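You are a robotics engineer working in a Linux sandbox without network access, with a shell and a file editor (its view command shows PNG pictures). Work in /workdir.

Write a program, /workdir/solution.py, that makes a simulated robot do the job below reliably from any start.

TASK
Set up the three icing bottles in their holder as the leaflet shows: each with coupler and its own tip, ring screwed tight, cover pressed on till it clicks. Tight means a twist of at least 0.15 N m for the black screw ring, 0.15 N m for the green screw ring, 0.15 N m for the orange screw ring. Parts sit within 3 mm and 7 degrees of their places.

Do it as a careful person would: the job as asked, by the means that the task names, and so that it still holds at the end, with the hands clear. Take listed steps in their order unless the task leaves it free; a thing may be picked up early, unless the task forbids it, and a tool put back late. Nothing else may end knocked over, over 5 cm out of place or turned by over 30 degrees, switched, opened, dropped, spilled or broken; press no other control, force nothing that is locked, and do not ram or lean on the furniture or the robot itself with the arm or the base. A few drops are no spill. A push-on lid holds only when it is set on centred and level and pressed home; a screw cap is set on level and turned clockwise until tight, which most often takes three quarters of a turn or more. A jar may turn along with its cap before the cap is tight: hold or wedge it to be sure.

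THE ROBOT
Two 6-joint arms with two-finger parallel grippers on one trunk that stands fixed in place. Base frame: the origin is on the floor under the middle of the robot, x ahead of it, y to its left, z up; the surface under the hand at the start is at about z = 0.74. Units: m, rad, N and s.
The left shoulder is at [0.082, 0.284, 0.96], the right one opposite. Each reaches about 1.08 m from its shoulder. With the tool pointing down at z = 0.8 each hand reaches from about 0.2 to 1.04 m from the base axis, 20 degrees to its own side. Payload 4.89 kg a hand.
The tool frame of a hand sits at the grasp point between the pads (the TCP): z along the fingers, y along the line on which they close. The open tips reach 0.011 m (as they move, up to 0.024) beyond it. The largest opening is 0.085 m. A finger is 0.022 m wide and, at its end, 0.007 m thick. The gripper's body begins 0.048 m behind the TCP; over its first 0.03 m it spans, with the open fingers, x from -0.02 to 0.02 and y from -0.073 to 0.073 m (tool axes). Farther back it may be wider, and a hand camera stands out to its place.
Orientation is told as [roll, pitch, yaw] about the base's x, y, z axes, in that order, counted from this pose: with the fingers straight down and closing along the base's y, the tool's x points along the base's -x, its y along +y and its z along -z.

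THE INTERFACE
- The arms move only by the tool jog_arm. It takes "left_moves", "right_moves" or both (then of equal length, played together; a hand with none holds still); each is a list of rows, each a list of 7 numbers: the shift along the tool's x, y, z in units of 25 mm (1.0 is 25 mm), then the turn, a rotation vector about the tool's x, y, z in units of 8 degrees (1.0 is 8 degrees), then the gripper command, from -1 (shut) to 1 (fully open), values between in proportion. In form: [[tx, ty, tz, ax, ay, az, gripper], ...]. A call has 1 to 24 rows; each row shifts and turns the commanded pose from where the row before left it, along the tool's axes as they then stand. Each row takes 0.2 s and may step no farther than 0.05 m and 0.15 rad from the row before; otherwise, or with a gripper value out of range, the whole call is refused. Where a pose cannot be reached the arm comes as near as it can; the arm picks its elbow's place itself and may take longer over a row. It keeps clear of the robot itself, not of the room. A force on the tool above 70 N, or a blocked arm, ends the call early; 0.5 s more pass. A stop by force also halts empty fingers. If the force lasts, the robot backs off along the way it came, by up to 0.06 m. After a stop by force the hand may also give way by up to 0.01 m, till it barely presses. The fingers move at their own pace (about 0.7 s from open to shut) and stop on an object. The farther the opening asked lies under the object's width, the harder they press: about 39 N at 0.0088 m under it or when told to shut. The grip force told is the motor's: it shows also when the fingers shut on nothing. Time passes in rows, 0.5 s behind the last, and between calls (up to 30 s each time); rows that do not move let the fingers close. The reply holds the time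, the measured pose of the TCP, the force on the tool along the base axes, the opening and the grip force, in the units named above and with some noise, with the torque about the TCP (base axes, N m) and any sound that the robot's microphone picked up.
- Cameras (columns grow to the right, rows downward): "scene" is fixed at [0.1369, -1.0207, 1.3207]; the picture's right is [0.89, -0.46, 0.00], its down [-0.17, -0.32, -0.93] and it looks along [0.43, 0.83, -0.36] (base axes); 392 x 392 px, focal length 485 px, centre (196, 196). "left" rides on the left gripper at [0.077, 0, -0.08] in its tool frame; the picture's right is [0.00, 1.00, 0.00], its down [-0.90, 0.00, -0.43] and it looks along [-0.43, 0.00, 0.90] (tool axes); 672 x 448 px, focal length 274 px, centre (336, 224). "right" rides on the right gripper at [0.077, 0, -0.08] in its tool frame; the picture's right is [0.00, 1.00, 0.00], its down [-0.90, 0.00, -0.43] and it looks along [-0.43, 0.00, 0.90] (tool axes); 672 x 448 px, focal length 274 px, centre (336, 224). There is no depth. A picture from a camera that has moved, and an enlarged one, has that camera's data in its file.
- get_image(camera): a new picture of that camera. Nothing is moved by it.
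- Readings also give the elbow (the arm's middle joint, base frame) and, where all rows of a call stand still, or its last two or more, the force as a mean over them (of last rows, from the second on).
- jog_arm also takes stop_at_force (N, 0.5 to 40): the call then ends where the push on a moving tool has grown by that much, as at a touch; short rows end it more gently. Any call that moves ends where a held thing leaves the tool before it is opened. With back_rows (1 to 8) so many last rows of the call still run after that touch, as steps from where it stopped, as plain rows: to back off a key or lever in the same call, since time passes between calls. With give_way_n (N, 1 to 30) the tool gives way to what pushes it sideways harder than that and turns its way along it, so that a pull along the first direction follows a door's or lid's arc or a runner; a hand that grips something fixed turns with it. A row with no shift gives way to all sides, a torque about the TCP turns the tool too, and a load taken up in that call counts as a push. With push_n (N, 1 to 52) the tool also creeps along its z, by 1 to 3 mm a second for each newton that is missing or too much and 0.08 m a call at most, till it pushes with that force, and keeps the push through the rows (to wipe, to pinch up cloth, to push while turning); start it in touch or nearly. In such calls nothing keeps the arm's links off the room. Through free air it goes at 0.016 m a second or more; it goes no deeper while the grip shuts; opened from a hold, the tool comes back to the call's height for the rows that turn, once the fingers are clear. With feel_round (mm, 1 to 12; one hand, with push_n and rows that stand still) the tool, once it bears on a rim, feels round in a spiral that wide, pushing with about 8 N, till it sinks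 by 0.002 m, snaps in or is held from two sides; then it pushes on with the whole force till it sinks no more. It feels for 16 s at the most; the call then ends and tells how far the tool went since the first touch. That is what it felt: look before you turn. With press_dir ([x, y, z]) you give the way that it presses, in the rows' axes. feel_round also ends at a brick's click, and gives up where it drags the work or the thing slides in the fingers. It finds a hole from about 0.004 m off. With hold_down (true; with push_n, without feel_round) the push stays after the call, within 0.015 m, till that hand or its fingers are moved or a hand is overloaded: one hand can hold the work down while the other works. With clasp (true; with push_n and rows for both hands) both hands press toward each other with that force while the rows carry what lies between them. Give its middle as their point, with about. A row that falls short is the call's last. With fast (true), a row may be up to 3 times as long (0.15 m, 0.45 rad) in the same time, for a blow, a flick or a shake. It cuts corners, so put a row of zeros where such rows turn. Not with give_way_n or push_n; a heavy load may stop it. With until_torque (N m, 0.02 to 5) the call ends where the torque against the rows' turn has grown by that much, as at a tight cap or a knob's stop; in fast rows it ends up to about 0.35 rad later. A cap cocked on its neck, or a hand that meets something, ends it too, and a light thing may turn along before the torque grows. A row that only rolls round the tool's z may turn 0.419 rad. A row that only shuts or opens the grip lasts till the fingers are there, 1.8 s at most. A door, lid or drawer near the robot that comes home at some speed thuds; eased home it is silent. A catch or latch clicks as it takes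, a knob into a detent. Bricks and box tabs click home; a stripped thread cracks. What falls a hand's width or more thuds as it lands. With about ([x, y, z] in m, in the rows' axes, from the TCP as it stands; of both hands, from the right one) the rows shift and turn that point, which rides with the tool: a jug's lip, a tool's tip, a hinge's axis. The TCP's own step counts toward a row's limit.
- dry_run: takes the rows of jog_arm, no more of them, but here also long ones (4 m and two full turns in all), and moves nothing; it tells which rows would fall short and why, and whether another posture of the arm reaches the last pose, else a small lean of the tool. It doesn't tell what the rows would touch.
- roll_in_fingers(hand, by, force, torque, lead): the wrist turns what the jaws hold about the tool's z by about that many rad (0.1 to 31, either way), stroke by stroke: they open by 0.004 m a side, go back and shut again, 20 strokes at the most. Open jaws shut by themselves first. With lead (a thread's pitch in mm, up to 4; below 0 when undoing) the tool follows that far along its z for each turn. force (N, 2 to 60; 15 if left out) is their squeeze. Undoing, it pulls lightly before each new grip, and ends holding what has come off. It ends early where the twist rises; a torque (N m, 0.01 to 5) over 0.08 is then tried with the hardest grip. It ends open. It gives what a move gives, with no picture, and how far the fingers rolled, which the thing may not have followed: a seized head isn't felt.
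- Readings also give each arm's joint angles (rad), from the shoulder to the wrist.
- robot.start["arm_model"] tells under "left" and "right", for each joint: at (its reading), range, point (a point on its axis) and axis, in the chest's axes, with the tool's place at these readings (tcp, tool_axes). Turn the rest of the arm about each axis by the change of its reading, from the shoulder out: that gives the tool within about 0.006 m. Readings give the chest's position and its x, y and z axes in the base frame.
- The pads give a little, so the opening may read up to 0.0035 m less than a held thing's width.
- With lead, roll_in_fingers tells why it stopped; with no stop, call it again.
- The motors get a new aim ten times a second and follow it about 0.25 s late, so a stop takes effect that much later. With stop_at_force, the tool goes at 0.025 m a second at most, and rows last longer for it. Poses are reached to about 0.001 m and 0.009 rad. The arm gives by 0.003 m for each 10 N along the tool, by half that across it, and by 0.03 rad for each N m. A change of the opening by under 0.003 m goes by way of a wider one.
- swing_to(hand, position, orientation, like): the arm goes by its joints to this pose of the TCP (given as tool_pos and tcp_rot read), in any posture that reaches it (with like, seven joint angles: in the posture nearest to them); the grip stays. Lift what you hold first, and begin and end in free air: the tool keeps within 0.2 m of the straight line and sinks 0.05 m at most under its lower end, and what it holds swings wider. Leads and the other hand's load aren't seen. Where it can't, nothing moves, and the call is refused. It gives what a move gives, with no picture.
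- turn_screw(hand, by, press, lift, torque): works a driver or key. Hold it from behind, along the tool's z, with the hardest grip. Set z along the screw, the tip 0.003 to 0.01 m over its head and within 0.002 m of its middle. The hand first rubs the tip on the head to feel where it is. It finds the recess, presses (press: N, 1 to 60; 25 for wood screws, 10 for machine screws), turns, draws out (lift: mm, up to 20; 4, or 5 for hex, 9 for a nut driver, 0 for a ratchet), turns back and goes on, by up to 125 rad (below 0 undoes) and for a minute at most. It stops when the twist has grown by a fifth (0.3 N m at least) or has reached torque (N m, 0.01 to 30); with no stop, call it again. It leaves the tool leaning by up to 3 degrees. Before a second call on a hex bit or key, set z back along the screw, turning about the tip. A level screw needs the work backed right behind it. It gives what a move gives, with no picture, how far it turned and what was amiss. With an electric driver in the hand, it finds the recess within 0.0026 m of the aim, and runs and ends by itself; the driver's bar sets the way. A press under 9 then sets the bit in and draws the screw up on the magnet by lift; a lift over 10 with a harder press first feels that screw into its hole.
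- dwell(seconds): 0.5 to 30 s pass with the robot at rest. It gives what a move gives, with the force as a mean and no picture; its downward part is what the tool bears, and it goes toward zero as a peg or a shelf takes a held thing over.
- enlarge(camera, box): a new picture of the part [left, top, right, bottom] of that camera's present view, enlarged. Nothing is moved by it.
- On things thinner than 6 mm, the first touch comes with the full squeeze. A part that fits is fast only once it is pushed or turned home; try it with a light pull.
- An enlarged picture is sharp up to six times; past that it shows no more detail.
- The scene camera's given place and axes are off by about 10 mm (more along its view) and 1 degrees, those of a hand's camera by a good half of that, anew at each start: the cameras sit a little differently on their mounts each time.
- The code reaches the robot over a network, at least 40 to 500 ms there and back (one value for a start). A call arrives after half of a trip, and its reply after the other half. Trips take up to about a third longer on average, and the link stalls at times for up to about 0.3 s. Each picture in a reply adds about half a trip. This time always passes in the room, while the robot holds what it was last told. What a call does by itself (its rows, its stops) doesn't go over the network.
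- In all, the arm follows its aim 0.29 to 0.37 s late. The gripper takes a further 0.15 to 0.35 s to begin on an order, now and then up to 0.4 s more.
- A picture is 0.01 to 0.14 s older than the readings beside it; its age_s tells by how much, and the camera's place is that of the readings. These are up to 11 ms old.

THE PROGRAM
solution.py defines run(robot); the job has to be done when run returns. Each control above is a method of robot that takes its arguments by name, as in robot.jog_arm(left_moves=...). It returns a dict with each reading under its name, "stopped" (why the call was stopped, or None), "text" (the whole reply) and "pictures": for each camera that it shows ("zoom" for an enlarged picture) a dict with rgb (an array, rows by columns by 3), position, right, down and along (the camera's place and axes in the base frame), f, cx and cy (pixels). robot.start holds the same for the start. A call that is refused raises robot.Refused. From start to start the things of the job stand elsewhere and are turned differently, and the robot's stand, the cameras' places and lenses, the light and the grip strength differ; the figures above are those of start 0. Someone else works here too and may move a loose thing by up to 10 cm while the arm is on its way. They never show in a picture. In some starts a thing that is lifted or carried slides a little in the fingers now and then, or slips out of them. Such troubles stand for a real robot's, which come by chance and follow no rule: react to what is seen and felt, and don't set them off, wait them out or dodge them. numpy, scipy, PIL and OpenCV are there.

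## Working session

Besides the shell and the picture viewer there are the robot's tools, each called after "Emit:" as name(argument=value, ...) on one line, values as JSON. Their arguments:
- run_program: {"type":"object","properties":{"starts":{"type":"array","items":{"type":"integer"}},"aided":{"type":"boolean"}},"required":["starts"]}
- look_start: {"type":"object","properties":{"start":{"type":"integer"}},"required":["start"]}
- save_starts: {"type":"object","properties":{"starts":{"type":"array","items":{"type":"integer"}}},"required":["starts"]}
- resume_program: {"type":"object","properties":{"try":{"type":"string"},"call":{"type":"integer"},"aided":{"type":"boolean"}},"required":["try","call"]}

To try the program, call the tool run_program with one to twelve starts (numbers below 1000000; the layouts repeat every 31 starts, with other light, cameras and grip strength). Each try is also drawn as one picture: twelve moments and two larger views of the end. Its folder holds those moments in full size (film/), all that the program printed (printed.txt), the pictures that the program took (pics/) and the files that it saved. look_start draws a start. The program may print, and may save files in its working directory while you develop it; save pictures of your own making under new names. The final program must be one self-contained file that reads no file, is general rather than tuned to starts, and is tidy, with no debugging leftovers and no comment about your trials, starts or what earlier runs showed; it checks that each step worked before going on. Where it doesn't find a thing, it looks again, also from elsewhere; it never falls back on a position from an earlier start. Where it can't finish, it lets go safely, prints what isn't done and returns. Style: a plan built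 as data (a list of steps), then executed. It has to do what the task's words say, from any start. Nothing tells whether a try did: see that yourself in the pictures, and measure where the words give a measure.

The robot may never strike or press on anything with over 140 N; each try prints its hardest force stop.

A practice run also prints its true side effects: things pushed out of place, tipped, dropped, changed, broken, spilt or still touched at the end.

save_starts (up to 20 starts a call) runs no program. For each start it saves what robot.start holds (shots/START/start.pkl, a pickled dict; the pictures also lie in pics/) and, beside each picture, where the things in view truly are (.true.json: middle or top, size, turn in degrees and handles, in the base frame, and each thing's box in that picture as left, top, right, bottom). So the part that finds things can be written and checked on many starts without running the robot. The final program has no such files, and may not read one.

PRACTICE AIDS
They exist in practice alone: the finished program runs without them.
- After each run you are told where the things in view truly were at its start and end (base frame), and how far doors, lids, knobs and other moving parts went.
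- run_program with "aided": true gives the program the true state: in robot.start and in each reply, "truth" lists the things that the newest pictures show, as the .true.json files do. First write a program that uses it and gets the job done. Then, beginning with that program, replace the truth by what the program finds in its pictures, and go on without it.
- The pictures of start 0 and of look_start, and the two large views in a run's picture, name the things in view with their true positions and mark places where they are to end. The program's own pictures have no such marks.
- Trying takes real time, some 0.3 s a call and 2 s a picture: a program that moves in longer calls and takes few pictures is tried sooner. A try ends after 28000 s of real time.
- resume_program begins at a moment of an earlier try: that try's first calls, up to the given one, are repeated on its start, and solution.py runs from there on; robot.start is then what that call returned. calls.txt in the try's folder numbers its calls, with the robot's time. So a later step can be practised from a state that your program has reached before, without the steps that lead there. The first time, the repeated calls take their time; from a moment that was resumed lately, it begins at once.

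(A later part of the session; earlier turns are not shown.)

```bash
cd /workdir && cat src/d_scene.py
```

```text
# ---------------------------------------------------------------- what stands where

SLOTS = {-1: "black", 0: "green", 1: "orange"}    # counted along the holder's x
BOARD_HALF = np.array([0.165, 0.390])
LEAFLET_HALF_WIDTH, LEAFLET_LENGTH, LEAFLET_SLOPE = 0.21, 0.32, np.radians(62)


def spot_board(views):
    """The middle of the wooden board, which is yellower than the table round it."""
    cell = 2 * MM
    grid = work_area(BOARD_Z, cell)
    plan = plan_view(views, lambda view: view.tone(GREEN) - view.tone(BLUE), grid)
    plan = np.clip(np.nan_to_num(plan, nan=0.25), 0.1, 0.4)
    patch = lattice(np.arange(-95, 96) * cell, np.arange(-207, 208) * cell)
    rim = box_distance(patch, -BOARD_HALF, BOARD_HALF)
    inner, outer = ((s * rim > 0) * np.exp(-abs(rim) / 0.008) for s in (-1, 1))
    score = cv2.filter2D(plan, -1, inner / inner.sum() - outer / outer.sum())
    return grid.reshape(-1, 3)[score.argmax()]


def spot_leaflet(views, board):
    """The frame of the leaflet's face: at the middle of its foot, x up the slope, z outward."""
    cell = 2 * MM
    grid = lattice(board[0] + np.arange(0.176, 0.5, cell), board[1] + np.arange(-0.45, 0.45, cell),
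                   [TABLE_Z + 0.007])[:, :, 0]
    plan = plan_view(views, lambda view: view.tone(RED), grid)
    brightening = np.clip(np.nan_to_num(np.gradient(plan, axis=0)), -0.15, 0.15)
    patch = lattice(np.arange(-60, 61) * cell, np.arange(-115, 116) * cell, [0])[:, :, 0]
    found = []
    for yaw in np.radians(np.arange(-25, 26)):
        back, side, _ = np.moveaxis(patch @ rot_z(yaw), -1, 0)
        edge = np.exp(-(back / 0.007) ** 2) * (abs(side) < LEAFLET_HALF_WIDTH)
        score = cv2.filter2D(brightening, -1, edge, borderType=cv2.BORDER_CONSTANT)
        found.append((score.max(), yaw, grid.reshape(-1, 3)[score.argmax()]))
    _, yaw, foot = max(found, key=lambda entry: entry[0])
    return Pose(foot, rot_z(yaw) @ rot_y(-LEAFLET_SLOPE))


@dataclass(eq=False)
class Part:
    name: str
    kind: Kind
    slot: int
    shape: Shape
    paint: str
    pose: Pose = None
    pressed: bool = False
    seated: bool = False
    grasps: list = field(default_factory=list)

    @property
    def centre(self):
        return self.pose.world(self.shape.middle)

    @property
    def top(self):
        return self.pose.world(self.shape.points)[:, 2].max()

    def by_shape_alone(self):
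        """The part without its colour, which is not needed once it is known and fails in shadow."""
        return replace(self, paint="any")

    def hide_in(self, view):
        points = self.pose.world(self.shape.points)
        mask = view.hull(points + 2 * MM * unit(points - self.centre))
        view.hide(mask, self.top)
        view.explained |= mask


@dataclass(frozen=True, order=True)
class Sighting:
    evidence: float
    quality: float
    pose: Pose = field(compare=False)

    def unless_beaten(self, rival):
        """This sighting, unless one that was fitted more freely is clearly better."""
        return rival if rival.evidence > 1.2 * self.evidence else self


def flat_shifts(reach):
    return lattice(*[np.linspace(-reach, reach, 17)] * 2, [0]).reshape(-1, 3)


def best_supported(shape, views, poses, shifts, keep):
    """Shifts each pose to where the views have most edges for it, and keeps the best ones."""
    supports = np.array([sum(view.edge_support(shape, pose, shifts) for view in views)
                         for pose in poses])
    return [poses[k].shifted(shifts[supports[k].argmax()])
            for k in np.argsort(-supports.max(1))[:keep]]


def turns_of(shape, tilts, headings):
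    """Orientations with the given tilts; a square shape is also spun about its axis."""
    turns = []
    for tilt in tilts:
        if np.sin(tilt) < 0.01:
            yaws = np.radians(np.arange(0, 90, 10)) if shape.square else [0]
        else:
            yaws = np.linspace(0, 2 * np.pi, int(headings * np.sin(tilt) + 0.5), endpoint=False)
        turns += [rot_z(yaw) @ rot_y(tilt) for yaw in yaws]
    return turns


def perched(part, views, tilts):
    """Likely poses of a part that sits on other parts with one of some tilts."""
    bases = [Pose(part.centre + rise * MM * UP - turn @ part.shape.middle, turn)
             for rise in range(-3, 16, 3) for turn in turns_of(part.shape, tilts, 26)]
    return best_supported(part.shape, views, bases, flat_shifts(0.009), 6)


class Scene:
    """The board, the leaflet, the holder and the parts, as last seen."""
    SURE, LIKELY = 0.6, 0.45

    def __init__(self, parts):
        self.parts = parts
        self.board = self.leaflet = self.holder = None

    def spot_fixtures(self, views, holder):
        self.board = spot_board(views)
        self.leaflet = spot_leaflet(views, self.board)
        self.holder = orient_holder(views, holder)

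    def part(self, kind, slot):
        return next(part for part in self.parts if (part.kind.name, part.slot) == (kind, slot))

    def loose_parts(self):
        return [part for part in self.parts if part.pose and not part.seated]

    def move_holder(self, pose):
        """Takes a new pose of the holder; what is seated goes with it."""
        change = pose @ self.holder.inverse()
        self.holder = pose
        for part in self.parts:
            if part.seated:
                part.pose = change @ part.pose

    def pocket(self, slot):
        return self.holder @ level_pose(slot * HOLDER.PITCH, 0, -HOLDER.DEPTH)

    def guide(self, part):
        return part.kind.guide and self.part(part.kind.guide, part.slot)

    def seat(self, part, sunk=0.0):
        """The pose of a part when set in place."""
        pocket, guide = self.pocket(part.slot), self.guide(part)
        x, y, _ = guide.pose.p if guide and guide.seated else pocket.p
        return Pose(np.array([x, y, pocket.p[2] + part.kind.seat - sunk]), pocket.R)

    def open_seats(self, part):
        """The places where a part of this kind is still missing."""
        return [self.seat(other) for other in self.parts
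                if other.kind is part.kind and not other.seated]

    def landing(self, part):
        """Where a part would come to stand if it fell straight down."""
        spot = part.centre[:2]
        return next((seat for seat in self.open_seats(part) if length(seat.p[:2] - spot) < 0.02),
                    level_pose(*spot, self.floor(part.centre)))

    def misfit(self, part, sunk=0.0):
        """How far a part is from its place: sideways, in height and in tilt."""
        x, y, z = self.pocket(part.slot).local(part.pose.p)
        return np.array([max(abs(x), abs(y)), abs(z - part.kind.seat + sunk), part.pose.tilt])

    def near_place(self, part):
        return all(self.misfit(part) < [0.007, part.kind.entry + 0.003, 0.35])

    def confirm(self, part, sunk=0.0):
        """Counts a part as seated if it was measured in its place; tells whether it was."""
        if not all(self.misfit(part, sunk) < [2.7 * MM, 1.9 * MM, np.radians(5)]):
            return False
        part.pose = level_pose(*part.pose.p[:2], self.seat(part, sunk).p[2], part.pose.yaw)
        part.seated = True
        return True

    def neighbour(self, part):
        """The loose part that is nearest to a part, if one is near enough to be in the way."""
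        gaps = {other: length(other.centre - part.centre) - other.shape.radius - part.shape.radius
                for other in self.loose_parts() if other is not part}
        return min((other for other in gaps if gaps[other] < 0.04), key=gaps.get, default=None)

    def boxes(self):
        """The holder and the leaflet, each as a frame and two corners."""
        return [(self.holder, -np.r_[HOLDER.HALF, HOLDER.HEIGHT], np.r_[HOLDER.HALF, 0]),
                (self.leaflet, np.r_[-0.004, -LEAFLET_HALF_WIDTH, -0.01],
                 np.r_[LEAFLET_LENGTH, LEAFLET_HALF_WIDTH, 0])]

    def beyond_table(self, points):
        return box_distance((points - self.board)[..., :2], -BOARD_HALF - [0.04, 0.16],
                            BOARD_HALF + [0.43, 0.16])

    def beyond_board(self, points):
        return box_distance((points - self.board)[..., :2], -BOARD_HALF, BOARD_HALF)

    def floor(self, points):
        """The height of the table, the board, the holder or its pocket under points."""
        rim, *pockets = HOLDER.borders(self.holder.local(points))[:4]
        holder = self.holder.p[2] - HOLDER.DEPTH * (np.min(pockets, 0) < MM)
        return np.where(rim > 0, holder, np.where(self.beyond_board(points) < 0, BOARD_Z, TABLE_Z))

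    def furnish(self, view, without=()):
        """Marks in a view what the board, the holder and the known parts hide."""
        view.hide(self.beyond_board(view.ground(BOARD_Z)) < 0, BOARD_Z - 2 * MM)
        view.hide(view.hull(self.holder.world(HOLDER.points)), self.holder.p[2] - 2 * MM)
        for part in self.parts:
            if part.pose and part not in without:
                part.hide_in(view)
        return view

    def bare(self, view):
        """The pixels that would show no edges if no part were there."""
        table = view.ground(TABLE_Z)
        mask = ((self.beyond_table(table) < -3 * MM) & (abs(self.beyond_board(table)) > 2 * MM)
                & (abs(self.beyond_board(view.ground(BOARD_Z))) > 2 * MM))
        for frame, low, high in self.boxes():
            mask &= ~view.hull(frame.world(box_corners(low - 3 * MM, high + 3 * MM)))
        mask |= HOLDER.borders(self.holder.local(view.ground(self.holder.p[2]))).min(0) > 3 * MM
        return mask

    def judge(self, part, pose, views):
        """How well edges and colour bear out that a part has a pose."""
        share, extent = agreement(part.shape, pose, views)
        painted = np.hstack([view.read(view.painted(part.paint),
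                                       pose.world([part.shape.surface(pose.local(view.camera.p))]))
                             for view in views])
        quality = share * min(1, 4 * np.nansum(painted) / (np.isfinite(painted).sum() + 20),
                              3 * np.isfinite(painted).mean())
        return Sighting((quality - 0.25) * np.sqrt(extent), quality, pose)

    def rests(self, shape, pose):
        """Whether a shape neither floats nor lies deep in what is under it."""
        points = pose.world(shape.points)
        gaps = points[:, 2] - self.floor(points)
        return gaps.min() < 3 * MM and np.mean(gaps < -3 * MM) < 0.04

    def guesses(self, shape, views, spot, turns, keep):
        """The poses on the ground near a spot that have most edges in the views."""
        shifts = flat_shifts(0.007 + 0.3 * shape.radius)
        bases = [Pose(np.r_[(spot - R @ shape.middle)[:2], z - min(shape.points @ R[2])], R)
                 for R in turns for z in np.unique(self.floor(spot + 1.5 * shifts))]
        return best_supported(shape, views, bases, shifts, keep)

    def best_fit(self, part, views, guesses, slack, axes=np.eye(3), grounded=True):
        reach = 1.5 * MM + part.shape.radius / 12
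        poses = [refine(part.shape, guess, views, slack, reach, axes) for guess in guesses]
        return max((self.judge(part, pose, views) for pose in poses
                    if not grounded or self.rests(part.shape, pose)), default=Sighting(0, 0, None))

    def sight(self, part, views, spot, thorough=True):
        """The best sighting of a part near a spot: standing or, if thorough, lying or leaning."""
        shape = part.shape
        turns = turns_of(shape, shape.rests if thorough else [0], 24)
        guesses = self.guesses(shape, views, spot, turns, 6 if thorough else 3)
        resting = self.best_fit(part, views, guesses, SLIDING)
        if not thorough:
            return resting
        if resting.quality < self.SURE:
            turns = turns_of(shape, np.radians(np.arange(15, 170, 18)), 20)
            if shape.square:
                turns += [turn @ rot_z(spin) for spin in (0.5, 1.05)
                          for turn in turns_of(shape, np.radians([15, 70, 90]), 20)]
            guesses += self.guesses(shape, views, spot, turns, 10)
        return resting.unless_beaten(self.best_fit(part, views, guesses, FREE))

    def stood_up(self, shape, pose, views):
        """A measured pose; one that is all but upright on the ground is made just so."""
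        ground = self.floor(pose.p)
        if pose.tilt > 0.07 or abs(pose.p[2] - ground) > 2.5 * MM:
            return pose
        return refine(shape, level_pose(*pose.p[:2], ground, pose.yaw), views, SLIDING, 2 * MM)

    def track(self, part, views):
        """Measures a part anew in close views; tells whether it is still about there."""
        beneath = [other for other in self.parts if other.seated and other.top < part.top + 5 * MM
                   and length((other.centre - part.centre)[:2]) < 0.015]
        views = [self.furnish(view, without=[part, *beneath]) for view in views]
        fit = partial(self.best_fit, part.by_shape_alone() if part.pressed else part, views,
                      grounded=False)
        best = fit([part.pose], SLIDING)
        if len(views) > 1:
            best = best.unless_beaten(fit([part.pose], FREE))
        if best.quality < self.SURE and not beneath:
            best = max(best, self.sight(part, views, part.centre))
        elif best.quality < self.SURE + 0.1 and len(views) > 1:
            best = best.unless_beaten(fit(perched(part, views, (0, 0.2, 0.4)), FREE))
            if best.quality < self.SURE:
                toppled = fit(perched(part, views, np.linspace(0.65, np.pi, 10)), FREE)
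                best = toppled if toppled.quality > self.SURE else best
        found = best.quality > (self.SURE if beneath and not part.pressed else self.LIKELY)
        if found:
            part.pose = self.stood_up(part.shape, best.pose, views)
        return found

    def still_there(self, part, view):
        """Whether a view shows a part just where it was measured, as far as it can tell."""
        self.furnish(view, without=[part])
        skin = part.pose.world([part.shape.skin])
        if view.shows(view.project(skin), skin[..., 2]).mean() < 0.3:
            return True
        pose = refine(part.shape, part.pose, [view], SLIDING, reach=1.5 * MM)
        return (length(pose.p - part.pose.p) < 2.5 * MM
                and self.judge(part.by_shape_alone(), pose, [view]).quality > self.LIKELY)

    def track_held(self, part, view, tool):
        """The pose of a part in the fingers, which may have slid between the pads; or None."""
        shape, views = part.shape, [view]
        turns = [rot(angle * tool.R[:, 1]) @ part.pose.R for angle in np.linspace(-0.5, 0.5, 9)]
        bases = [Pose(part.centre - turn @ shape.middle, turn) for turn in turns]
        guesses = best_supported(shape, views, bases, flat_shifts(0.01) @ tool.R.T[[0, 2, 1]], 2)
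        fit = partial(self.best_fit, part.by_shape_alone(), views, axes=tool.R, grounded=False)
        steady, shifted = fit([part.pose], GRIPPED), fit([part.pose], SHIFTED)
        slid = fit([part.pose, *guesses], SLIPPING)
        best = steady.unless_beaten(shifted.unless_beaten(slid))
        return best.pose if best.quality > self.LIKELY else None

    def track_holder(self, views, guess):
        """Measures the holder anew; tells whether it is about at a guessed pose."""
        before = self.holder
        self.move_holder(guess)
        views = [self.furnish(view) for view in views]
        pose = refine(HOLDER, guess, views, SLIDING, reach=6 * MM)
        found = agreement(HOLDER, pose, views)[0] > self.SURE
        self.move_holder(pose if found else before)
        return found

    def clues(self, part, views):
        """Spots where the views agree on the part's colour or, if it has none, on bent edges."""
        cell = 3 * MM
        grid = work_area(0, cell)
        grid[..., 2] = np.maximum(self.floor(grid), BOARD_Z - 6 * MM) + 0.25 * part.shape.height
        votes = plan_view(views, lambda view: view.clutter() if part.paint == "plain"
                          else view.painted(part.paint), grid)
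        votes = np.nan_to_num(votes) * (self.beyond_table(grid) < -cell)
        votes = ndimage.gaussian_filter(votes, 0.3 * part.shape.radius / cell)
        peaks = (votes == ndimage.maximum_filter(votes, 7)) & (votes > 0.05)
        return grid[peaks][np.argsort(-votes[peaks])][:6]

    def find(self, parts, views):
        """Seeks parts in the views, where no known thing explains what is seen."""
        for view in views:
            self.furnish(view, without=parts).explained |= ~self.bare(view)
        for part in parts:
            clues = [(spot, best_views(views, spot)) for spot in self.clues(part, views)]
            part.pose, quality = None, self.LIKELY
            for thorough, (spot, near) in itertools.product((False, True), clues):
                if quality < self.SURE and len(near) > 1:
                    sighting = self.sight(part, near, spot, thorough)
                    if sighting.quality > quality:
                        part.pose, quality = sighting.pose, sighting.quality
            for view in views if part.pose else ():
                part.hide_in(view)


def best_views(views, spot, count=4):
    """The views that show a spot and its surroundings largest."""
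    around = spot + box_corners([-0.012, -0.012, 0], [0.012, 0.012, 0.015])[None]
    shown = [view.shows(view.project(around), around[..., 2]).mean() for view in views]
    ranked = [(share / length(view.camera.p - spot), view)
              for share, view in zip(shown, views) if share > 0.3]
    return [view for _, view in sorted(ranked, key=lambda entry: -entry[0])[:count]]


def all_parts():
    """The parts, those first that are easiest to find."""
    coloured = [Part(f"{colour} {kind}", KINDS[kind], slot, shape, colour)
                for kind, shape in (("bottle", BOTTLE), ("ring", RING), ("cover", COVER))
                for slot, colour in SLOTS.items()]
    couplers = [Part(f"coupler for the {colour} bottle", KINDS["coupler"], slot, COUPLER, "plain")
                for slot, colour in SLOTS.items()]
    return [*coloured, Part("gold grass tip", KINDS["tip"], 0, GRASS_TIP, "gold"),
            Part("pink star tip", KINDS["tip"], 1, STAR_TIP, "pink"), *couplers,
            Part("silver round tip", KINDS["tip"], -1, ROUND_TIP, "plain")]
```

```bash
cd /workdir && cat src/c_view.py; cat tail.py x_drop.py
```

```text
# ---------------------------------------------------------------- pictures and edge fitting

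RED, GREEN, BLUE = range(3)


class View:
    """A picture of a hand's camera, placed by the tool's reading and the camera's mount.

    Large derived images are kept for the latest few views only, to spare memory.
    """
    OPPONENTS = np.float32([[0.2, 0.2, 0.2], [1, -1, 0], [0.4, 0.4, -0.8]])
    LAMP_LIGHT = np.float32([0.15, 0, -0.14])
    DIRECTIONS = 8
    SKY = 9.0

    def __init__(self, picture, tool, mount, opening):
        self.rgb, self.f = picture["rgb"], picture["f"]
        self.centre = np.array([picture["cx"], picture["cy"]]) - 0.5
        self.tool, self.opening = tool, opening
        self.faint = 0.016 + 4 / self.f
        self.place(mount)

    @property
    @lru_cache(maxsize=4)
    def smooth(self):
        return cv2.GaussianBlur(self.rgb.astype(np.float32), (0, 0), 0.5 + self.f / 2500)

    def tone(self, channel):
        return np.log(self.smooth[..., channel] + 25)

    def place(self, mount, margin=1.5 * MM):
        """Sets the camera's pose; of all that hides the view, only the gripper stays marked."""
        self.mount, self.camera = mount, self.tool @ mount
        self.hidden_below = np.zeros(self.rgb.shape[:2], np.uint16)
        for low, high in gripper_boxes(self.opening):
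            corners = box_corners(np.subtract(low, margin), np.add(high, margin))
            self.hide(self.hull(self.tool.world(corners)), self.SKY)
        self.explained = self.hidden_below > 0

    def hull(self, points):
        """The pixels that a convex thing covers."""
        corners = cv2.convexHull(np.clip(self.project(points), -2e4, 2e4).round().astype(np.int32))
        return cv2.fillConvexPoly(np.zeros(self.rgb.shape[:2], np.uint8), corners, 1) > 0

    def hide(self, mask, height):
        self.hidden_below[mask] = np.maximum(self.hidden_below[mask], round(height / MM))

    def project(self, points):
        x, y, z = self.camera.R.T @ (points.reshape(-1, 3).T - self.camera.p[:, None])
        pixels = np.array([x, y]) * (self.f / np.maximum(z, 0.005)) + self.centre[:, None]
        return pixels.T.reshape(*points.shape[:-1], 2)

    def ground(self, height):
        """For each pixel, the point where its ray comes down to a height."""
        pixels = lattice(*map(np.arange, self.rgb.shape[:2]), [self.f])[:, :, 0, [1, 0, 2]]
        rays = (pixels - [*self.centre, 0]) @ self.camera.R.T
        return self.camera.p + rays * (self.camera.p[2] - height) / np.maximum(-rays[..., 2:], 1)

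    @staticmethod
    def pick(image, pixels, how=cv2.INTER_LINEAR, outside=0):
        """The image's values at a table of pixels."""
        places = pixels.astype(np.float32, order="C")
        return cv2.remap(image, places, None, how, borderValue=outside)

    def shows(self, pixels, heights):
        return self.pick(self.hidden_below, pixels, cv2.INTER_NEAREST, self.SKY / MM) < heights / MM

    def read(self, image, points):
        """The image's values at a table of points; NaN where they are out of sight."""
        pixels = self.project(points)
        return np.where(self.shows(pixels, points[..., 2]), self.pick(image, pixels), np.nan)

    def scale(self, point):
        """Pixels per metre at a point."""
        return self.f / max(self.camera.local(point)[2], 0.02)

    @cached_property
    def paints(self):
        """For each colour of part, which pixels may have it, as packed bits."""
        red, green, blue = cv2.split(np.log(self.smooth + 8) - self.LAMP_LIGHT)
        redness, yellowness = red - green, green - blue
        light = np.maximum(red, green)
        light -= np.percentile(light, 85)
        masks = {"green": (redness < -0.08) & (yellowness > 0.15) & (light < -0.1),
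                 "orange": (redness > 0.34 + 0.12 * yellowness) & (yellowness > 0.33),
                 "pink": (redness > yellowness + 0.15) & (yellowness < 0.36),
                 "gold": (yellowness > np.maximum(0.45, 2 * redness + 0.15))
                 & (abs(redness - 0.22) < 0.28)}
        plain = (np.hypot(redness, yellowness) < 0.6) & ~np.any(list(masks.values()), 0)
        masks.update(black=plain & (light < -0.7), plain=plain & (light > -1), any=plain | True)
        return {name: np.packbits(mask, 1) for name, mask in masks.items()}

    def painted(self, paint):
        return np.unpackbits(self.paints[paint], 1, self.rgb.shape[1]).astype(np.float32)

    @cached_property
    def edges(self):
        """The indices of the pixels on edges, how clear the edges are, and their directions."""
        tones = np.log(self.smooth + 25) @ self.OPPONENTS.T
        dx, dy = (cv2.Scharr(tones, -1, *order, scale=1 / 16) for order in ((1, 0), (0, 1)))
        cosine, sine = (dx * dx - dy * dy).sum(-1), 2 * (dx * dy).sum(-1)
        power, angle = np.hypot(cosine, sine), np.arctan2(sine, cosine) / 2
        slopes = [(5000 * np.sqrt(power) * f(angle)).astype(np.int16) for f in (np.cos, np.sin)]
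        clear = cv2.Canny(*slopes, 50, 90, L2gradient=True) * power / (power + self.faint ** 2)
        index = np.flatnonzero(clear)
        return index.astype(np.int32), clear.flat[index], angle.flat[index]

    @property
    @lru_cache(maxsize=4)
    def edge_maps(self):
        """For each direction, how near a pixel is to a clear edge that runs so (0 to 255)."""
        index, clear, angle = self.edges
        width, maps = self.f / 200, []
        for way in np.arange(self.DIRECTIONS) * np.pi / self.DIRECTIONS:
            along = np.zeros(self.rgb.shape[:2], np.float32)
            along.flat[index] = clear * (abs(wrap(angle - way, np.pi)) < 0.42) * 2.6 * width
            maps.append(cv2.convertScaleAbs(cv2.GaussianBlur(along, (0, 0), width)))
        return np.array(maps)

    def clutter(self):
        """How much unexplained edges of crossing directions lie round each pixel."""
        strong = cv2.LUT(self.edge_maps * ~self.explained,
                         np.linspace(0, 1, 256, dtype=np.float32) ** 6)
        near = np.array([cv2.GaussianBlur(cv2.pyrDown(layer), (0, 0), 2.5) for layer in strong])
        return 9 * cv2.pyrUp(np.sqrt(np.multiply(*np.split(near, 2))).mean(0))

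    def edge_support(self, shape, pose, shifts):
        """For each shift of a pose, the length of its edges that have edges near in the picture."""
        points, _, normals, share = self.edges_of(shape, pose, 100)
        angle = np.arctan2(normals[:, 1], normals[:, 0])
        direction = np.round(angle * self.DIRECTIONS / np.pi) % self.DIRECTIONS
        pixels = self.project(points + shifts[:, None])
        shown = self.shows(pixels, points[:, 2])
        pixels[..., 1] += direction * len(self.rgb)
        near = self.pick(self.edge_maps.reshape(-1, self.rgb.shape[1]), pixels) / 255
        return share * ((near - 0.25) * shown).sum(1)

    def edges_of(self, shape, pose, count=200):
        """A shape's edge points, their pixels and normals in the picture, and their spacing."""
        points, tangents, share = shape.outline(pose.local(self.camera.p), count)
        pixels = self.project(pose.world(points))
        way = unit(self.project(pose.world(points + 0.1 * MM * tangents)) - pixels)
        return pose.world(points), pixels, way[:, ::-1] * [1, -1], share

    def match(self, shape, pose, reach):
        """Seeks the picture's edges across a shape's edges.

        Gives the points, the directions across them, how far off the edges lie (m),
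        how clear they are (0 to 1) and the length that each point stands for.
        """
        points, pixels, normals, share = self.edges_of(shape, pose)
        span = max(reach * self.scale(pose.world(shape.middle)), 1.2)
        steps = np.arange(-int(2 * span) - 8, int(2 * span) + 9) / 2
        lines = pixels[:, None] + steps[:, None] * normals[:, None]
        aside = normals[:, None, ::-1] * [0.7, -0.7]
        left, right = (self.pick(self.smooth, lines + s * aside, cv2.INTER_CUBIC) for s in (-1, 1))
        values = (left + right) / 2
        level = (values[:, 10:] + values[:, :-10]) / 2 + 25
        rise, skew = (values[:, 7:-3] - values[:, 3:-7]) / level, (left - right)[:, 5:-5] / level
        if shape.bright_inside:
            slope = rise[..., 2] * level[..., 2] / level[..., 2].mean(1, keepdims=True)
        else:
            slope = length(rise @ self.OPPONENTS.T) - length(skew @ self.OPPONENTS.T)
        slope = np.maximum(slope, 0)
        before, at, after, steps = slope[:, :-2], slope[:, 1:-1], slope[:, 2:], steps[6:-6]
        peaks = at * (at >= before) * (at > after)
        best = (np.arange(len(at)), (peaks * np.exp(-(steps / span) ** 2)).argmax(1))
        bend = np.maximum(2 * at[best] - before[best] - after[best], 1e-6)
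        shift = steps[best[1]] + np.clip((after[best] - before[best]) / bend, -1, 1) / 4
        clear = peaks[best] ** 2 / (peaks[best] ** 2 + self.faint ** 2)
        local = self.camera.local(points)
        across = np.c_[normals, -(normals * local[:, :2]).sum(1) / local[:, 2]]
        offsets = shift * local[:, 2] / self.f / length(across)
        ok = self.shows(lines[:, 4:-4:2], points[:, 2:]).all(1)
        return points[ok], unit(across[ok]) @ self.camera.R.T, offsets[ok], clear[ok], share


def motion_rows(points, across, frame):
    """How a small shift and turn of a frame, in its own axes, moves points across edges."""
    return np.c_[across @ frame.R, np.cross(points - frame.p, across) @ frame.R]


def nudge(twist):
    return Pose(twist[:3], rot(twist[3:]))


def robust_step(rows, offsets, weights, noise, slack, drift):
    """A least-squares step that ignores outliers; slack tells how far each value may drift."""
    stiffness = np.diag(1 / np.square(np.maximum(slack, 1e-7)))
    step = np.zeros(len(slack))
    for width in (3, 2, 1, 1):
        w = weights / (noise ** 2 + ((offsets - rows @ step) / width) ** 2)
        step = np.linalg.solve(rows.T @ (rows * w[:, None]) + stiffness,
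                               rows.T @ (w * offsets) - stiffness @ drift)
    return step


FREE = np.array([0.01, 0.01, 0.01, 0.3, 0.3, 0.3])
SLIDING = FREE * [1, 1, 0, 0, 0, 1]
GRIPPED = FREE * [0.02, 0.02, 0, 0, 0, 0]
SHIFTED = FREE * [1, 0.02, 0, 0.05, 1, 0.05]
SLIPPING = FREE * [1, 0.02, 1, 0.05, 1, 0.05]


def refine(shape, pose, views, slack, reach=3 * MM, axes=np.eye(3)):
    """Moves a pose, as far as slack allows along axes, until its edges lie on the pictures'."""
    drift = np.zeros(6)
    for reach in np.geomspace(reach, 0.45 * MM, 4 + int(reach / MM)):
        found = [view.match(shape, pose, reach)[:4] for view in views]
        points, across, offsets, clear = map(np.concatenate, zip(*found))
        frame = Pose(pose.world(shape.middle), axes)
        step = robust_step(motion_rows(points, across, frame), offsets, clear / 10,
                           reach / 4, slack, drift)
        drift += step
        pose = frame @ nudge(step) @ frame.inverse() @ pose
    return pose


def agreement(shape, pose, views):
    """The share of a shape's edges that the pictures confirm, and the edges' length in view."""
    hits = total = 0.0
    for view in views:
        tolerance = 0.25 * MM + 0.5 / view.scale(pose.world(shape.middle))
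        _, _, offsets, clear, share = view.match(shape, pose, 1.5 * tolerance)
        hits += share * (clear * np.exp(-0.5 * (offsets / tolerance) ** 2)).sum()
        total += share * len(clear)
    return hits / (total + 1e-9), total / max(len(views), 1)


def calibrate(views, holder):
    """The mount of one hand's camera and the holder's pose that fit all views of the holder.

    A last unknown takes up how far the lens's blur spreads white into dark.
    """
    mount, drift = CAMERA_MOUNT, np.zeros(13)
    slack = np.r_[SLIDING, 0.01, 0.01, 0.015, 0.02, 0.02, 0.02, 100]
    for reach in np.array([16, 14, 10, 8, 5, 3, 2, 1.5, 1.5]) * MM:
        rows, offsets, weights = [], [], []
        for view in views:
            view.place(mount, margin=reach / 2 + MM)
            points, across, offset, clear, _ = view.match(HOLDER, holder, reach)
            rows.append(np.c_[motion_rows(points, across, holder),
                              -motion_rows(points, across, view.camera),
                              view.camera.local(points)[:, 2] / view.f])
            offsets.append(offset)
            weights.append(clear)
        step = robust_step(*map(np.concatenate, (rows, offsets, weights)), reach / 6, slack, drift)
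        drift += step
        holder, mount = holder @ nudge(step[:6]), mount @ nudge(step[6:12])
    for view in views:
        view.place(mount)
    return mount, holder


def plan_view(views, image_of, points):
    """The median of the views' images at a table of points; NaN where none shows them."""
    layers = np.empty((len(views), *points.shape[:2]), np.float16)
    for layer, view in zip(layers, views):
        layer[:] = np.nan_to_num(view.read(image_of(view), points), nan=np.inf)
    layers.sort(0)
    count = np.isfinite(layers).sum(0, keepdims=True)
    middle = np.concatenate([np.maximum(count - 1, 0) // 2, count // 2])
    median = np.take_along_axis(layers, middle, 0).mean(0, dtype=np.float32)
    return np.where(count[0] > 0, median, np.nan)


def work_area(z, cell):
    return lattice(np.arange(0.3, 1.15, cell), np.arange(-0.7, 0.7, cell), [z])[:, :, 0]


def spot_holder(views):
    """The holder's rough pose: where a plan view looks most like its top."""
    cell = 4 * MM
    grid = work_area(BOARD_Z + HOLDER.HEIGHT, cell)
    plan = plan_view(views, lambda view: view.tone(BLUE), grid)
    plan = np.nan_to_num(plan, nan=np.nanmedian(plan))
    patch = lattice(*[np.arange(-40, 41) * cell] * 2, [0])[:, :, 0]
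    found = []
    for yaw in np.radians(np.arange(0, 180, 3)):
        contrasts = []
        for border in HOLDER.borders(patch @ rot_z(yaw))[:4]:
            white, dark = (abs(border - s * 0.009) < 0.007 for s in (1, -1))
            contrasts.append(cv2.filter2D(plan, -1, white / white.sum() - dark / dark.sum()))
        score = np.min(contrasts, 0) + np.mean(contrasts, 0)
        found.append((score.max(), yaw, grid.reshape(-1, 3)[score.argmax()]))
    _, yaw, centre = max(found, key=lambda entry: entry[0])
    return Pose(centre, rot_z(yaw))


def orient_holder(views, holder):
    """Turns the holder's frame so that its dots lie at -y: black at -x, orange at +x."""
    dots = np.array([[[k * HOLDER.PITCH, HOLDER.DOT_Y, 0] for k in (-1, 0, 1)]])
    poses = (holder, holder @ level_pose(0, 0, 0, np.pi))
    spots = np.vstack([pose.world(dots) for pose in poses])
    tones = plan_view(views, lambda view: view.tone(BLUE), spots)
    return poses[np.nanmean(tones, 1).argmin()]


# ======== development tail
import sys, time, pickle, traceback
_run = run
def _f(a, k=1e3, n=1): return str(np.round(np.asarray(a, float) * k, n).tolist()).replace(', ', ' ')
def _P(p): return 'None' if p is None else f'{_f(p.p)} t{np.degrees(p.tilt):.1f}'
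def _t(p): return p and (p.p, p.R)
class Spy:
    def __init__(s, r): s.r, s.start, s.Refused, s.n, s.pic, s.t, s.truth, s.t0 = r, r.start, r.Refused, 0, 0, 0, [], time.time()
    def __getattr__(s, name):
        def call(**k):
            s.n += 1
            rep = getattr(s.r, name)(**k); s.t = rep.get('time_s', s.t)
            if rep.get('pictures'): s.pic += 1; s.truth = rep.get('truth', [])
            h = k.get('hand') or ('left' if 'left_moves' in k else 'right')
            opt = {a: b for a, b in k.items() if a in ('stop_at_force', 'push_n', 'feel_round', 'by')}
            if name in ('jog_arm', 'swing_to', 'roll_in_fingers'):
                line = f"{name} {h[0]} {opt} {_f(rep[h+'_tool_pos'])} F{_f(rep[h+'_force'],1)} M{_f(rep[h+'_moment'],1,2)} w{rep[h+'_opening']*1e3:.1f} {rep.get('fingers rolled','')} {rep.get('heard') or ''} {rep['stopped'] or ''}"
                if name == 'swing_to': line += ' err' + _f(np.array(rep[h+'_tool_pos']) - k['position'])
                L('!' if rep['stopped'] or rep.get('heard') else '-' if 'push_n' in k or 'by' in k else '.', line)
            elif rep.get('heard'): L('!', name, rep['heard'])
            return rep
        return call
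def L(tag, *a): print(tag, f'c{SPY.n} p{SPY.pic} {SPY.t:.0f}s', *a)
def tru(c):
    T = sorted(SPY.truth, key=lambda t: length(t['centre'] - c))[:1]
    return ''.join(f" TRUE {t['name'][:12]} {_f(t['centre']-c)} t{t['tilt']}" for t in T)
def wrapm(owner, name, after, before=None):
    g = globals(); f = getattr(owner, name) if owner else g[name]
    def w(*a, **k):
        b = before and before(*a, **k); r = f(*a, **k); after(r, b, *a, **k); return r
    setattr(owner, name, w) if owner else g.__setitem__(name, w)
Q = []; META = []
def _q():
    s = ' '.join(f'{q:.2f}' for q in Q[:2]) + (f' max{max(Q[2:]):.2f}' if Q[2:] else ''); Q.clear(); return s
def state(w):
    sc = w.scene
    return dict(board=sc.board, leaflet=_t(sc.leaflet), holder=_t(sc.holder), parts=[(_t(p.pose), p.seated) for p in sc.parts],
                arms=[(_t(a.mount), a.load and a.load.name, _t(a.hold), _t(a.pose), a.asked_opening) for a in w.arms])
def _pic(v, b, w, arm, part=None):
    with open('meta.pkl', 'ab') as f: pickle.dump(dict(pic=SPY.pic, call=SPY.n, hand=arm.name, tool=_t(v.tool), w=v.opening, f=v.f, c=v.centre + .5, part=part and part.name, state=state(w), truth=SPY.truth), f)
wrapm(Looker, 'picture', _pic)
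wrapm(Scene, 'judge', lambda r, b, *a: Q.append(r.quality))
wrapm(Worker, 'reseat', lambda *a: 0, lambda w, p: print('reseat', p.name))
_pre = lambda s, p, *a: (Q.clear(), p.pose)[1]
wrapm(Scene, 'track', lambda r, b, s, p, v: L('t', 'track', p.name[:13], r, len(v), _q(), _P(p.pose), 'd' + _f(p.pose.p - b.p), ('seat' + _f(p.pose.p - s.seat(p).p)) if p.seated else '', tru(p.centre)), _pre)
wrapm(Scene, 'still_there', lambda r, b, s, p, v: L('t', 'still', r, _q(), tru(p.centre)), _pre)
wrapm(Scene, 'track_held', lambda r, b, s, p, v, t: L('t', 'held', p.name[:13], _q(), r and f'd{_f((r.world(p.shape.middle) - p.centre) @ t.R, n=2)} ax{_f(r.axis @ t.R, 57.3)}', tru(r.world(p.shape.middle) if r else p.centre)), _pre)
AG = [0]
wrapm(None, 'agreement', lambda r, b, *a: AG.__setitem__(0, r))
wrapm(Scene, 'track_holder', lambda r, b, s, *a: L('t', 'holder', r, _f(AG[0], 1, 2), _f(s.holder.p - b.p, n=2), f'{np.degrees(wrap(s.holder.yaw - b.yaw)):.2f}'), lambda s, *a: s.holder)
wrapm(Scene, 'find', lambda r, b, s, ps, v: L('t', 'find', len(v), f'{time.process_time()-b:.0f}cpu', [(p.name[:13], _P(p.pose)) for p in ps if len(ps) < 6 or not p.pose or p.pose.tilt > .1]), lambda *a: time.process_time())
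wrapm(None, 'calibrate', lambda r, b, v, h: L('t', 'cal', len(v), _f(r[0].p), _f(r[1].p), f'{np.degrees(r[1].yaw):.2f}', _f(agreement(HOLDER, r[1], v), 1, 2)))
wrapm(None, 'plan_grasp', lambda g, b, s, a, p: L('g', 'grasp', p.name[:13], g and f'{g.arm.name} direct={g.direct} lean{180-np.degrees(g.tool.tilt):.0f} hold{np.degrees(hold_pitch(g.tool.inverse() @ p.pose)):.0f} open{g.opening*1e3:.0f} {_f(g.tool.p)}'))
def _step(w, st):
    L('#', st.words, f'real {time.time()-SPY.t0:.0f} cpu {time.process_time():.0f}')
    with open('steps.pkl', 'ab') as f: pickle.dump(dict(call=SPY.n, words=st.words, state=state(w)), f)
wrapm(None, 'execute', lambda *a: 0, _step)
def run(robot):
    global SPY
    out = sys.stdout; sys.stdout = open('o.txt', 'w', buffering=1); SPY = Spy(robot)
    try: _run(SPY)
    except Exception: traceback.print_exc(file=sys.stdout)
    L('#', 'end', f'real {time.time()-SPY.t0:.0f}'); sys.stdout = out
def restore(robot, run, call, file='steps'):
    _p = lambda t: t and Pose(*t)
    with open(f'/workdir/runs/{run}/{file}.pkl', 'rb') as f:
        while (e := pickle.load(f))['call'] != call: pass
    st = e['state']; sc = Scene(all_parts())
    robot.start = dict(pickle.load(open(f"/workdir/shots/{int(run.split('start')[1]) % 31}/start.pkl", 'rb')), **{k: v for k, v in robot.start.items() if k != 'pictures'})
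    w = Worker(Listener(robot), sc); sc.board, sc.leaflet, sc.holder = st['board'], _p(st['leaflet']), _p(st['holder'])
    for p, (q, se) in zip(sc.parts, st['parts']): p.pose, p.seated, p.pressed = _p(q), se, se
    for a, (m, l, h, aim, o) in zip(w.arms, st['arms']):
        a.mount, a.hold, a.asked_opening = _p(m), _p(h), o; a.load = l and next(p for p in sc.parts if p.name == l)
    return w
def go_on(w, first, last=None):
    plan = make_plan(w.scene); i = [s.words for s in plan].index(first); j = [s.words for s in plan].index(last or first)
    for s in plan[i:j + 1]: print('RESULT', s.words, execute(w, s))
# practice only: lets go of loads on the way, to exercise the recovery
import random
DROPPED = set(); PLAN = {}
_follow = Arm.follow
def follow(arm, poses, **o):
    p = arm.load
    if p and p.name not in DROPPED and not o and len(poses) > 1 and arm.opening > arm.asked_opening + 2 * MM:
        mode = PLAN.setdefault(p.name, RNG.choice(['way', 'way', 'hover', 'none']))
        far = length((poses[-1].p - arm.pose.p)[:2]) > 0.03
        if mode == 'way' and far or mode == 'hover' and not far and arm.pose.p[2] > 0.89 and len(poses) < 4:
            k = RNG.randrange(max(0, len(poses) - 9), max(1, len(poses) - 2)); DROPPED.add(p.name)
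            rows = arm.rows(arm.pose, poses[:24]); rows = rows[:k + 3]
            for r in rows[k:]: r[6] = min(1, r[6] + 2 * 0.012 / FULL_OPENING)
            arm.note(arm.robot.jog_arm(**{f'{arm.name}_moves': rows}))
            _follow(arm, [arm.pose]); print('DROP', mode, p.name, _f(arm.pose.p)); return False
    return _follow(arm, poses, **o)
Arm.follow = follow
def _run(robot):
    global RNG
    RNG = random.Random(int(robot.start['left_tool_pos'][0] * 1e4))
    w = Worker(Listener(robot), Scene(all_parts())); dead = set()
    for s in make_plan(w.scene):
        if s.parts and s.parts[0].slot in dead: continue
        if not execute(w, replace(s, attempts=5)):
            print('FAILED', s.words)
            if not s.parts: return
            dead.add(s.parts[0].slot)
    execute(w, LAST_STEP)
```

```bash
cd /workdir && grep -n 'DROP\|FAILED\|^fit\|^screw' runs/028_start1/o.txt | cut -c1-150; ls runs/028_start1/film
```

```text
98:DROP way green bottle [627.1 -180.8 937.8]
99:fit the green bottle: the arm was stopped on its way
180:DROP hover orange bottle [543.4 -184.6 889.9]
183:fit the orange bottle: the orange bottle has slipped
256:DROP hover coupler for the black bottle [711.6 -176.0 921.4]
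260:fit the coupler for the black bottle: the coupler for the black bottle has slipped
371:DROP hover coupler for the orange bottle [544.3 -184.8 922.7]
375:fit the coupler for the orange bottle: the coupler for the orange bottle has slipped
436:DROP way silver round tip [647.8 -225.7 943.9]
437:fit the silver round tip: the arm was stopped on its way
495:DROP hover gold grass tip [627.3 -179.7 934.3]
499:fit the gold grass tip: the coupler for the green bottle is not clear
539:DROP hover pink star tip [543.1 -184.2 933.8]
543:fit the pink star tip: the pink star tip has slipped
579:DROP way black ring [712.0 -175.6 940.4]
580:fit the black ring: the arm was stopped on its way
625:fit the black ring: the black ring is not to be seen
656:fit the black ring: the black ring is not to be seen
687:fit the black ring: the black ring is not to be seen
718:fit the black ring: the black ring is not to be seen
719:FAILED fit the black ring
740:DROP hover green ring [626.9 -180.5 930.3]
744:fit the green ring: the green ring has slipped
807:DROP way orange ring [544.0 -184.1 941.7]
808:fit the orange ring: the arm was stopped on its way
847:fit the orange ring: the orange ring is not to be seen
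875:fit the orange ring: the orange ring is not to be seen
903:fit the orange ring: the orange ring is not to be seen
931:fit the orange ring: the orange ring is not to be seen
932:FAILED fit the orange ring
00_0s.png
01_57s.png
02_106s.png
03_209s.png
04_328s.png
05_515s.png
06_707s.png
07_921s.png
08_1136s.png
09_1404s.png
10_1756s.png
11_2152s.png
```

View /workdir/runs/028_start1/film.png

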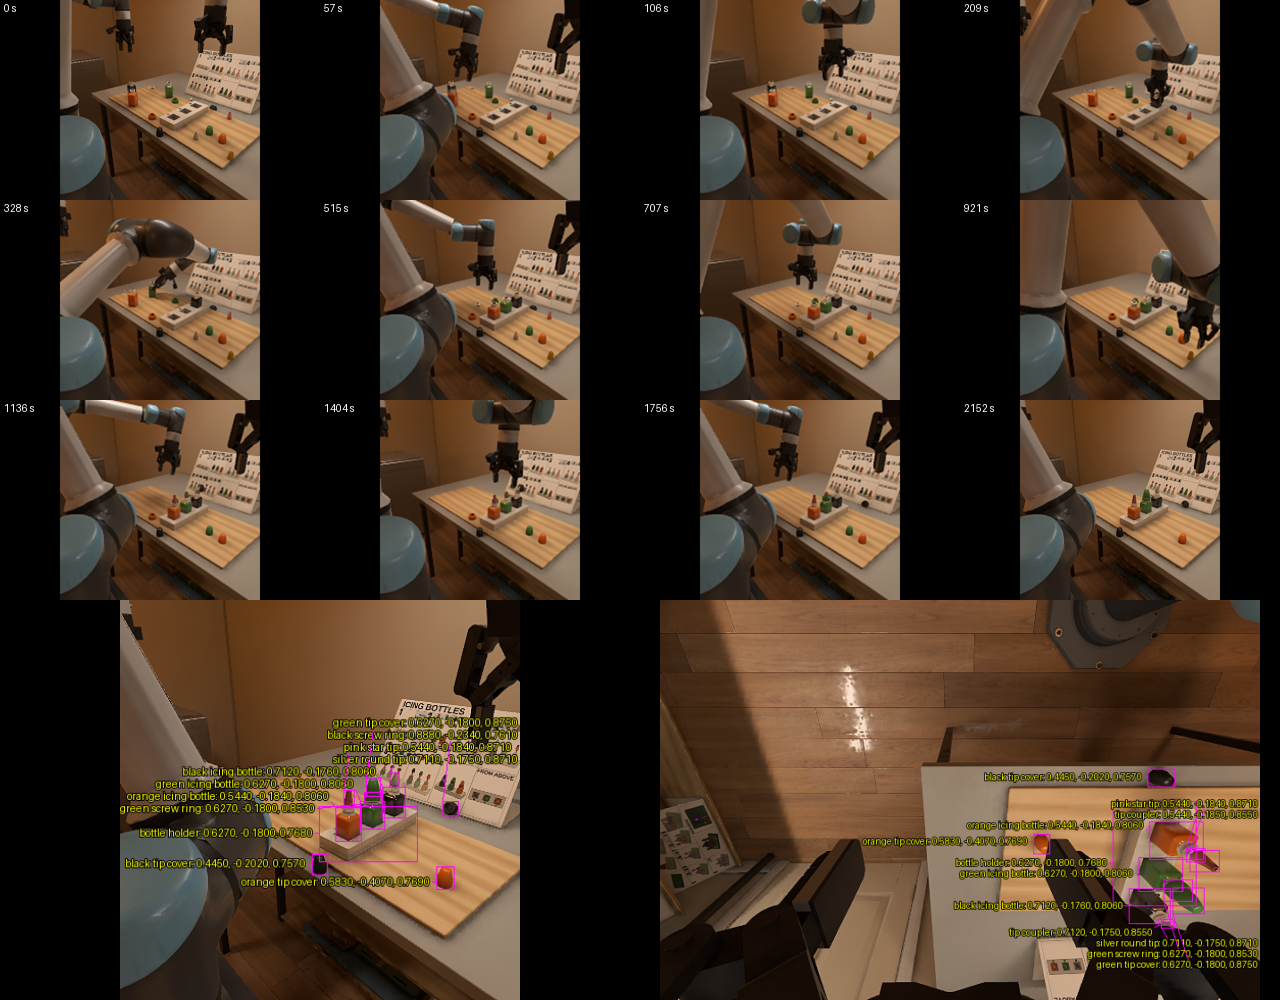

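```bash
cd /workdir && sed -n 578,657p runs/028_start1/o.txt | grep -v '^\.' | cut -c1-330; sed -n 805,850p runs/028_start1/o.txt | grep -v '^\.' | cut -c1-330
```

```text
DROP way black ring [712.0 -175.6 940.4]
fit the black ring: the arm was stopped on its way
t c628 p203 1069s track black ring False 2 0.28 0.32 max0.45 [711.5 -176.0 849.5] t0.0 d[0.0 0.0 0.0]   TRUE tip coupler [-0.5 0.0 -5.5] t0
t c638 p208 1085s find 5 5cpu [('black ring', '[474.4 -211.3 768.7] t65.1')]
t c642 p210 1096s track black ring False 2 0.05 0.11 max0.31 [474.4 -211.3 768.7] t65.1 d[0.0 0.0 0.0]   TRUE black tip co [-19.5 9.3 -16.4] t0
t c646 p212 1102s track black ring False 2 0.34 0.32 max0.42 [711.5 -176.0 849.5] t0.0 d[0.0 0.0 0.0]   TRUE tip coupler [-0.5 0.0 -5.5] t0
t c650 p214 1111s track black ring False 2 0.00 0.02 max0.03 [627.4 -179.8 849.5] t0.0 d[0.0 0.0 0.0]   TRUE tip coupler [-0.4 -0.2 -5.5] t0
t c654 p216 1120s track black ring False 2 0.00 0.01 max0.00 [543.8 -184.4 849.5] t0.0 d[0.0 0.0 0.0]   TRUE tip coupler [0.2 -0.6 -5.5] t0
t c692 p234 1184s find 18 7cpu [('black ring', 'None')]
fit the black ring: the black ring is not to be seen
t c696 p236 1197s track black ring False 2 0.32 0.33 max0.43 [711.5 -176.0 849.5] t0.0 d[0.0 0.0 0.0]   TRUE tip coupler [-0.5 0.0 -5.5] t0
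t c700 p238 1205s track black ring False 2 0.00 0.00 max0.01 [627.4 -179.8 849.5] t0.0 d[0.0 0.0 0.0]   TRUE tip coupler [-0.4 -0.2 -5.5] t0
t c704 p240 1214s track black ring False 2 0.00 0.00 max0.01 [543.8 -184.4 849.5] t0.0 d[0.0 0.0 0.0]   TRUE tip coupler [0.2 -0.6 -5.5] t0
t c742 p258 1278s find 18 10cpu [('black ring', 'None')]
fit the black ring: the black ring is not to be seen
! c927 p329 1698s jog_arm r {} [544.1 -184.1 941.5] F[1.0 0.0 -0.1] M[-0.01 -0.02 0.03] w42.6  thud 
DROP way orange ring [544.0 -184.1 941.7]
fit the orange ring: the arm was stopped on its way
! c929 p329 1701s jog_arm r {} [544.0 -184.1 941.7] F[0.2 1.2 -0.7] M[0.01 -0.01 -0.01] w46.3  thud 
t c934 p331 1708s track orange ring False 2 0.13 0.11 max0.41 [544.2 -184.6 849.5] t0.0 d[0.0 0.0 0.0]   TRUE tip coupler [-0.2 -0.4 -5.5] t0
t c944 p336 1724s find 5 3cpu [('orange ring', 'None'), ('black cover', '[444.7 -202.3 740.0] t0.0')]
t c948 p338 1733s track orange ring False 2 0.00 0.00 max0.00 [711.8 -175.8 849.5] t0.0 d[0.0 0.0 0.0]   TRUE tip coupler [0.2 0.8 -5.5] t0
t c952 p340 1742s track orange ring False 2 0.13 0.14 max0.44 [544.2 -184.6 849.5] t0.0 d[0.0 0.0 0.0]  
t c990 p358 1807s find 18 10cpu [('black ring', '[896.7 -234.8 754.4] t52.3'), ('orange ring', 'None'), ('black cover', '[445.0 -201.8 740.0] t0.0'), ('green cover', '[593.0 -340.9 752.0] t0.0'), ('orange cover', '[583.0 -407.0 752.0] t0.0')]
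fit the orange ring: the orange ring is not to be seen
t c994 p360 1823s track orange ring False 2 0.00 0.00 max0.00 [711.8 -175.8 849.5] t0.0 d[0.0 0.0 0.0]   TRUE tip coupler [0.2 0.8 -5.5] t0
```

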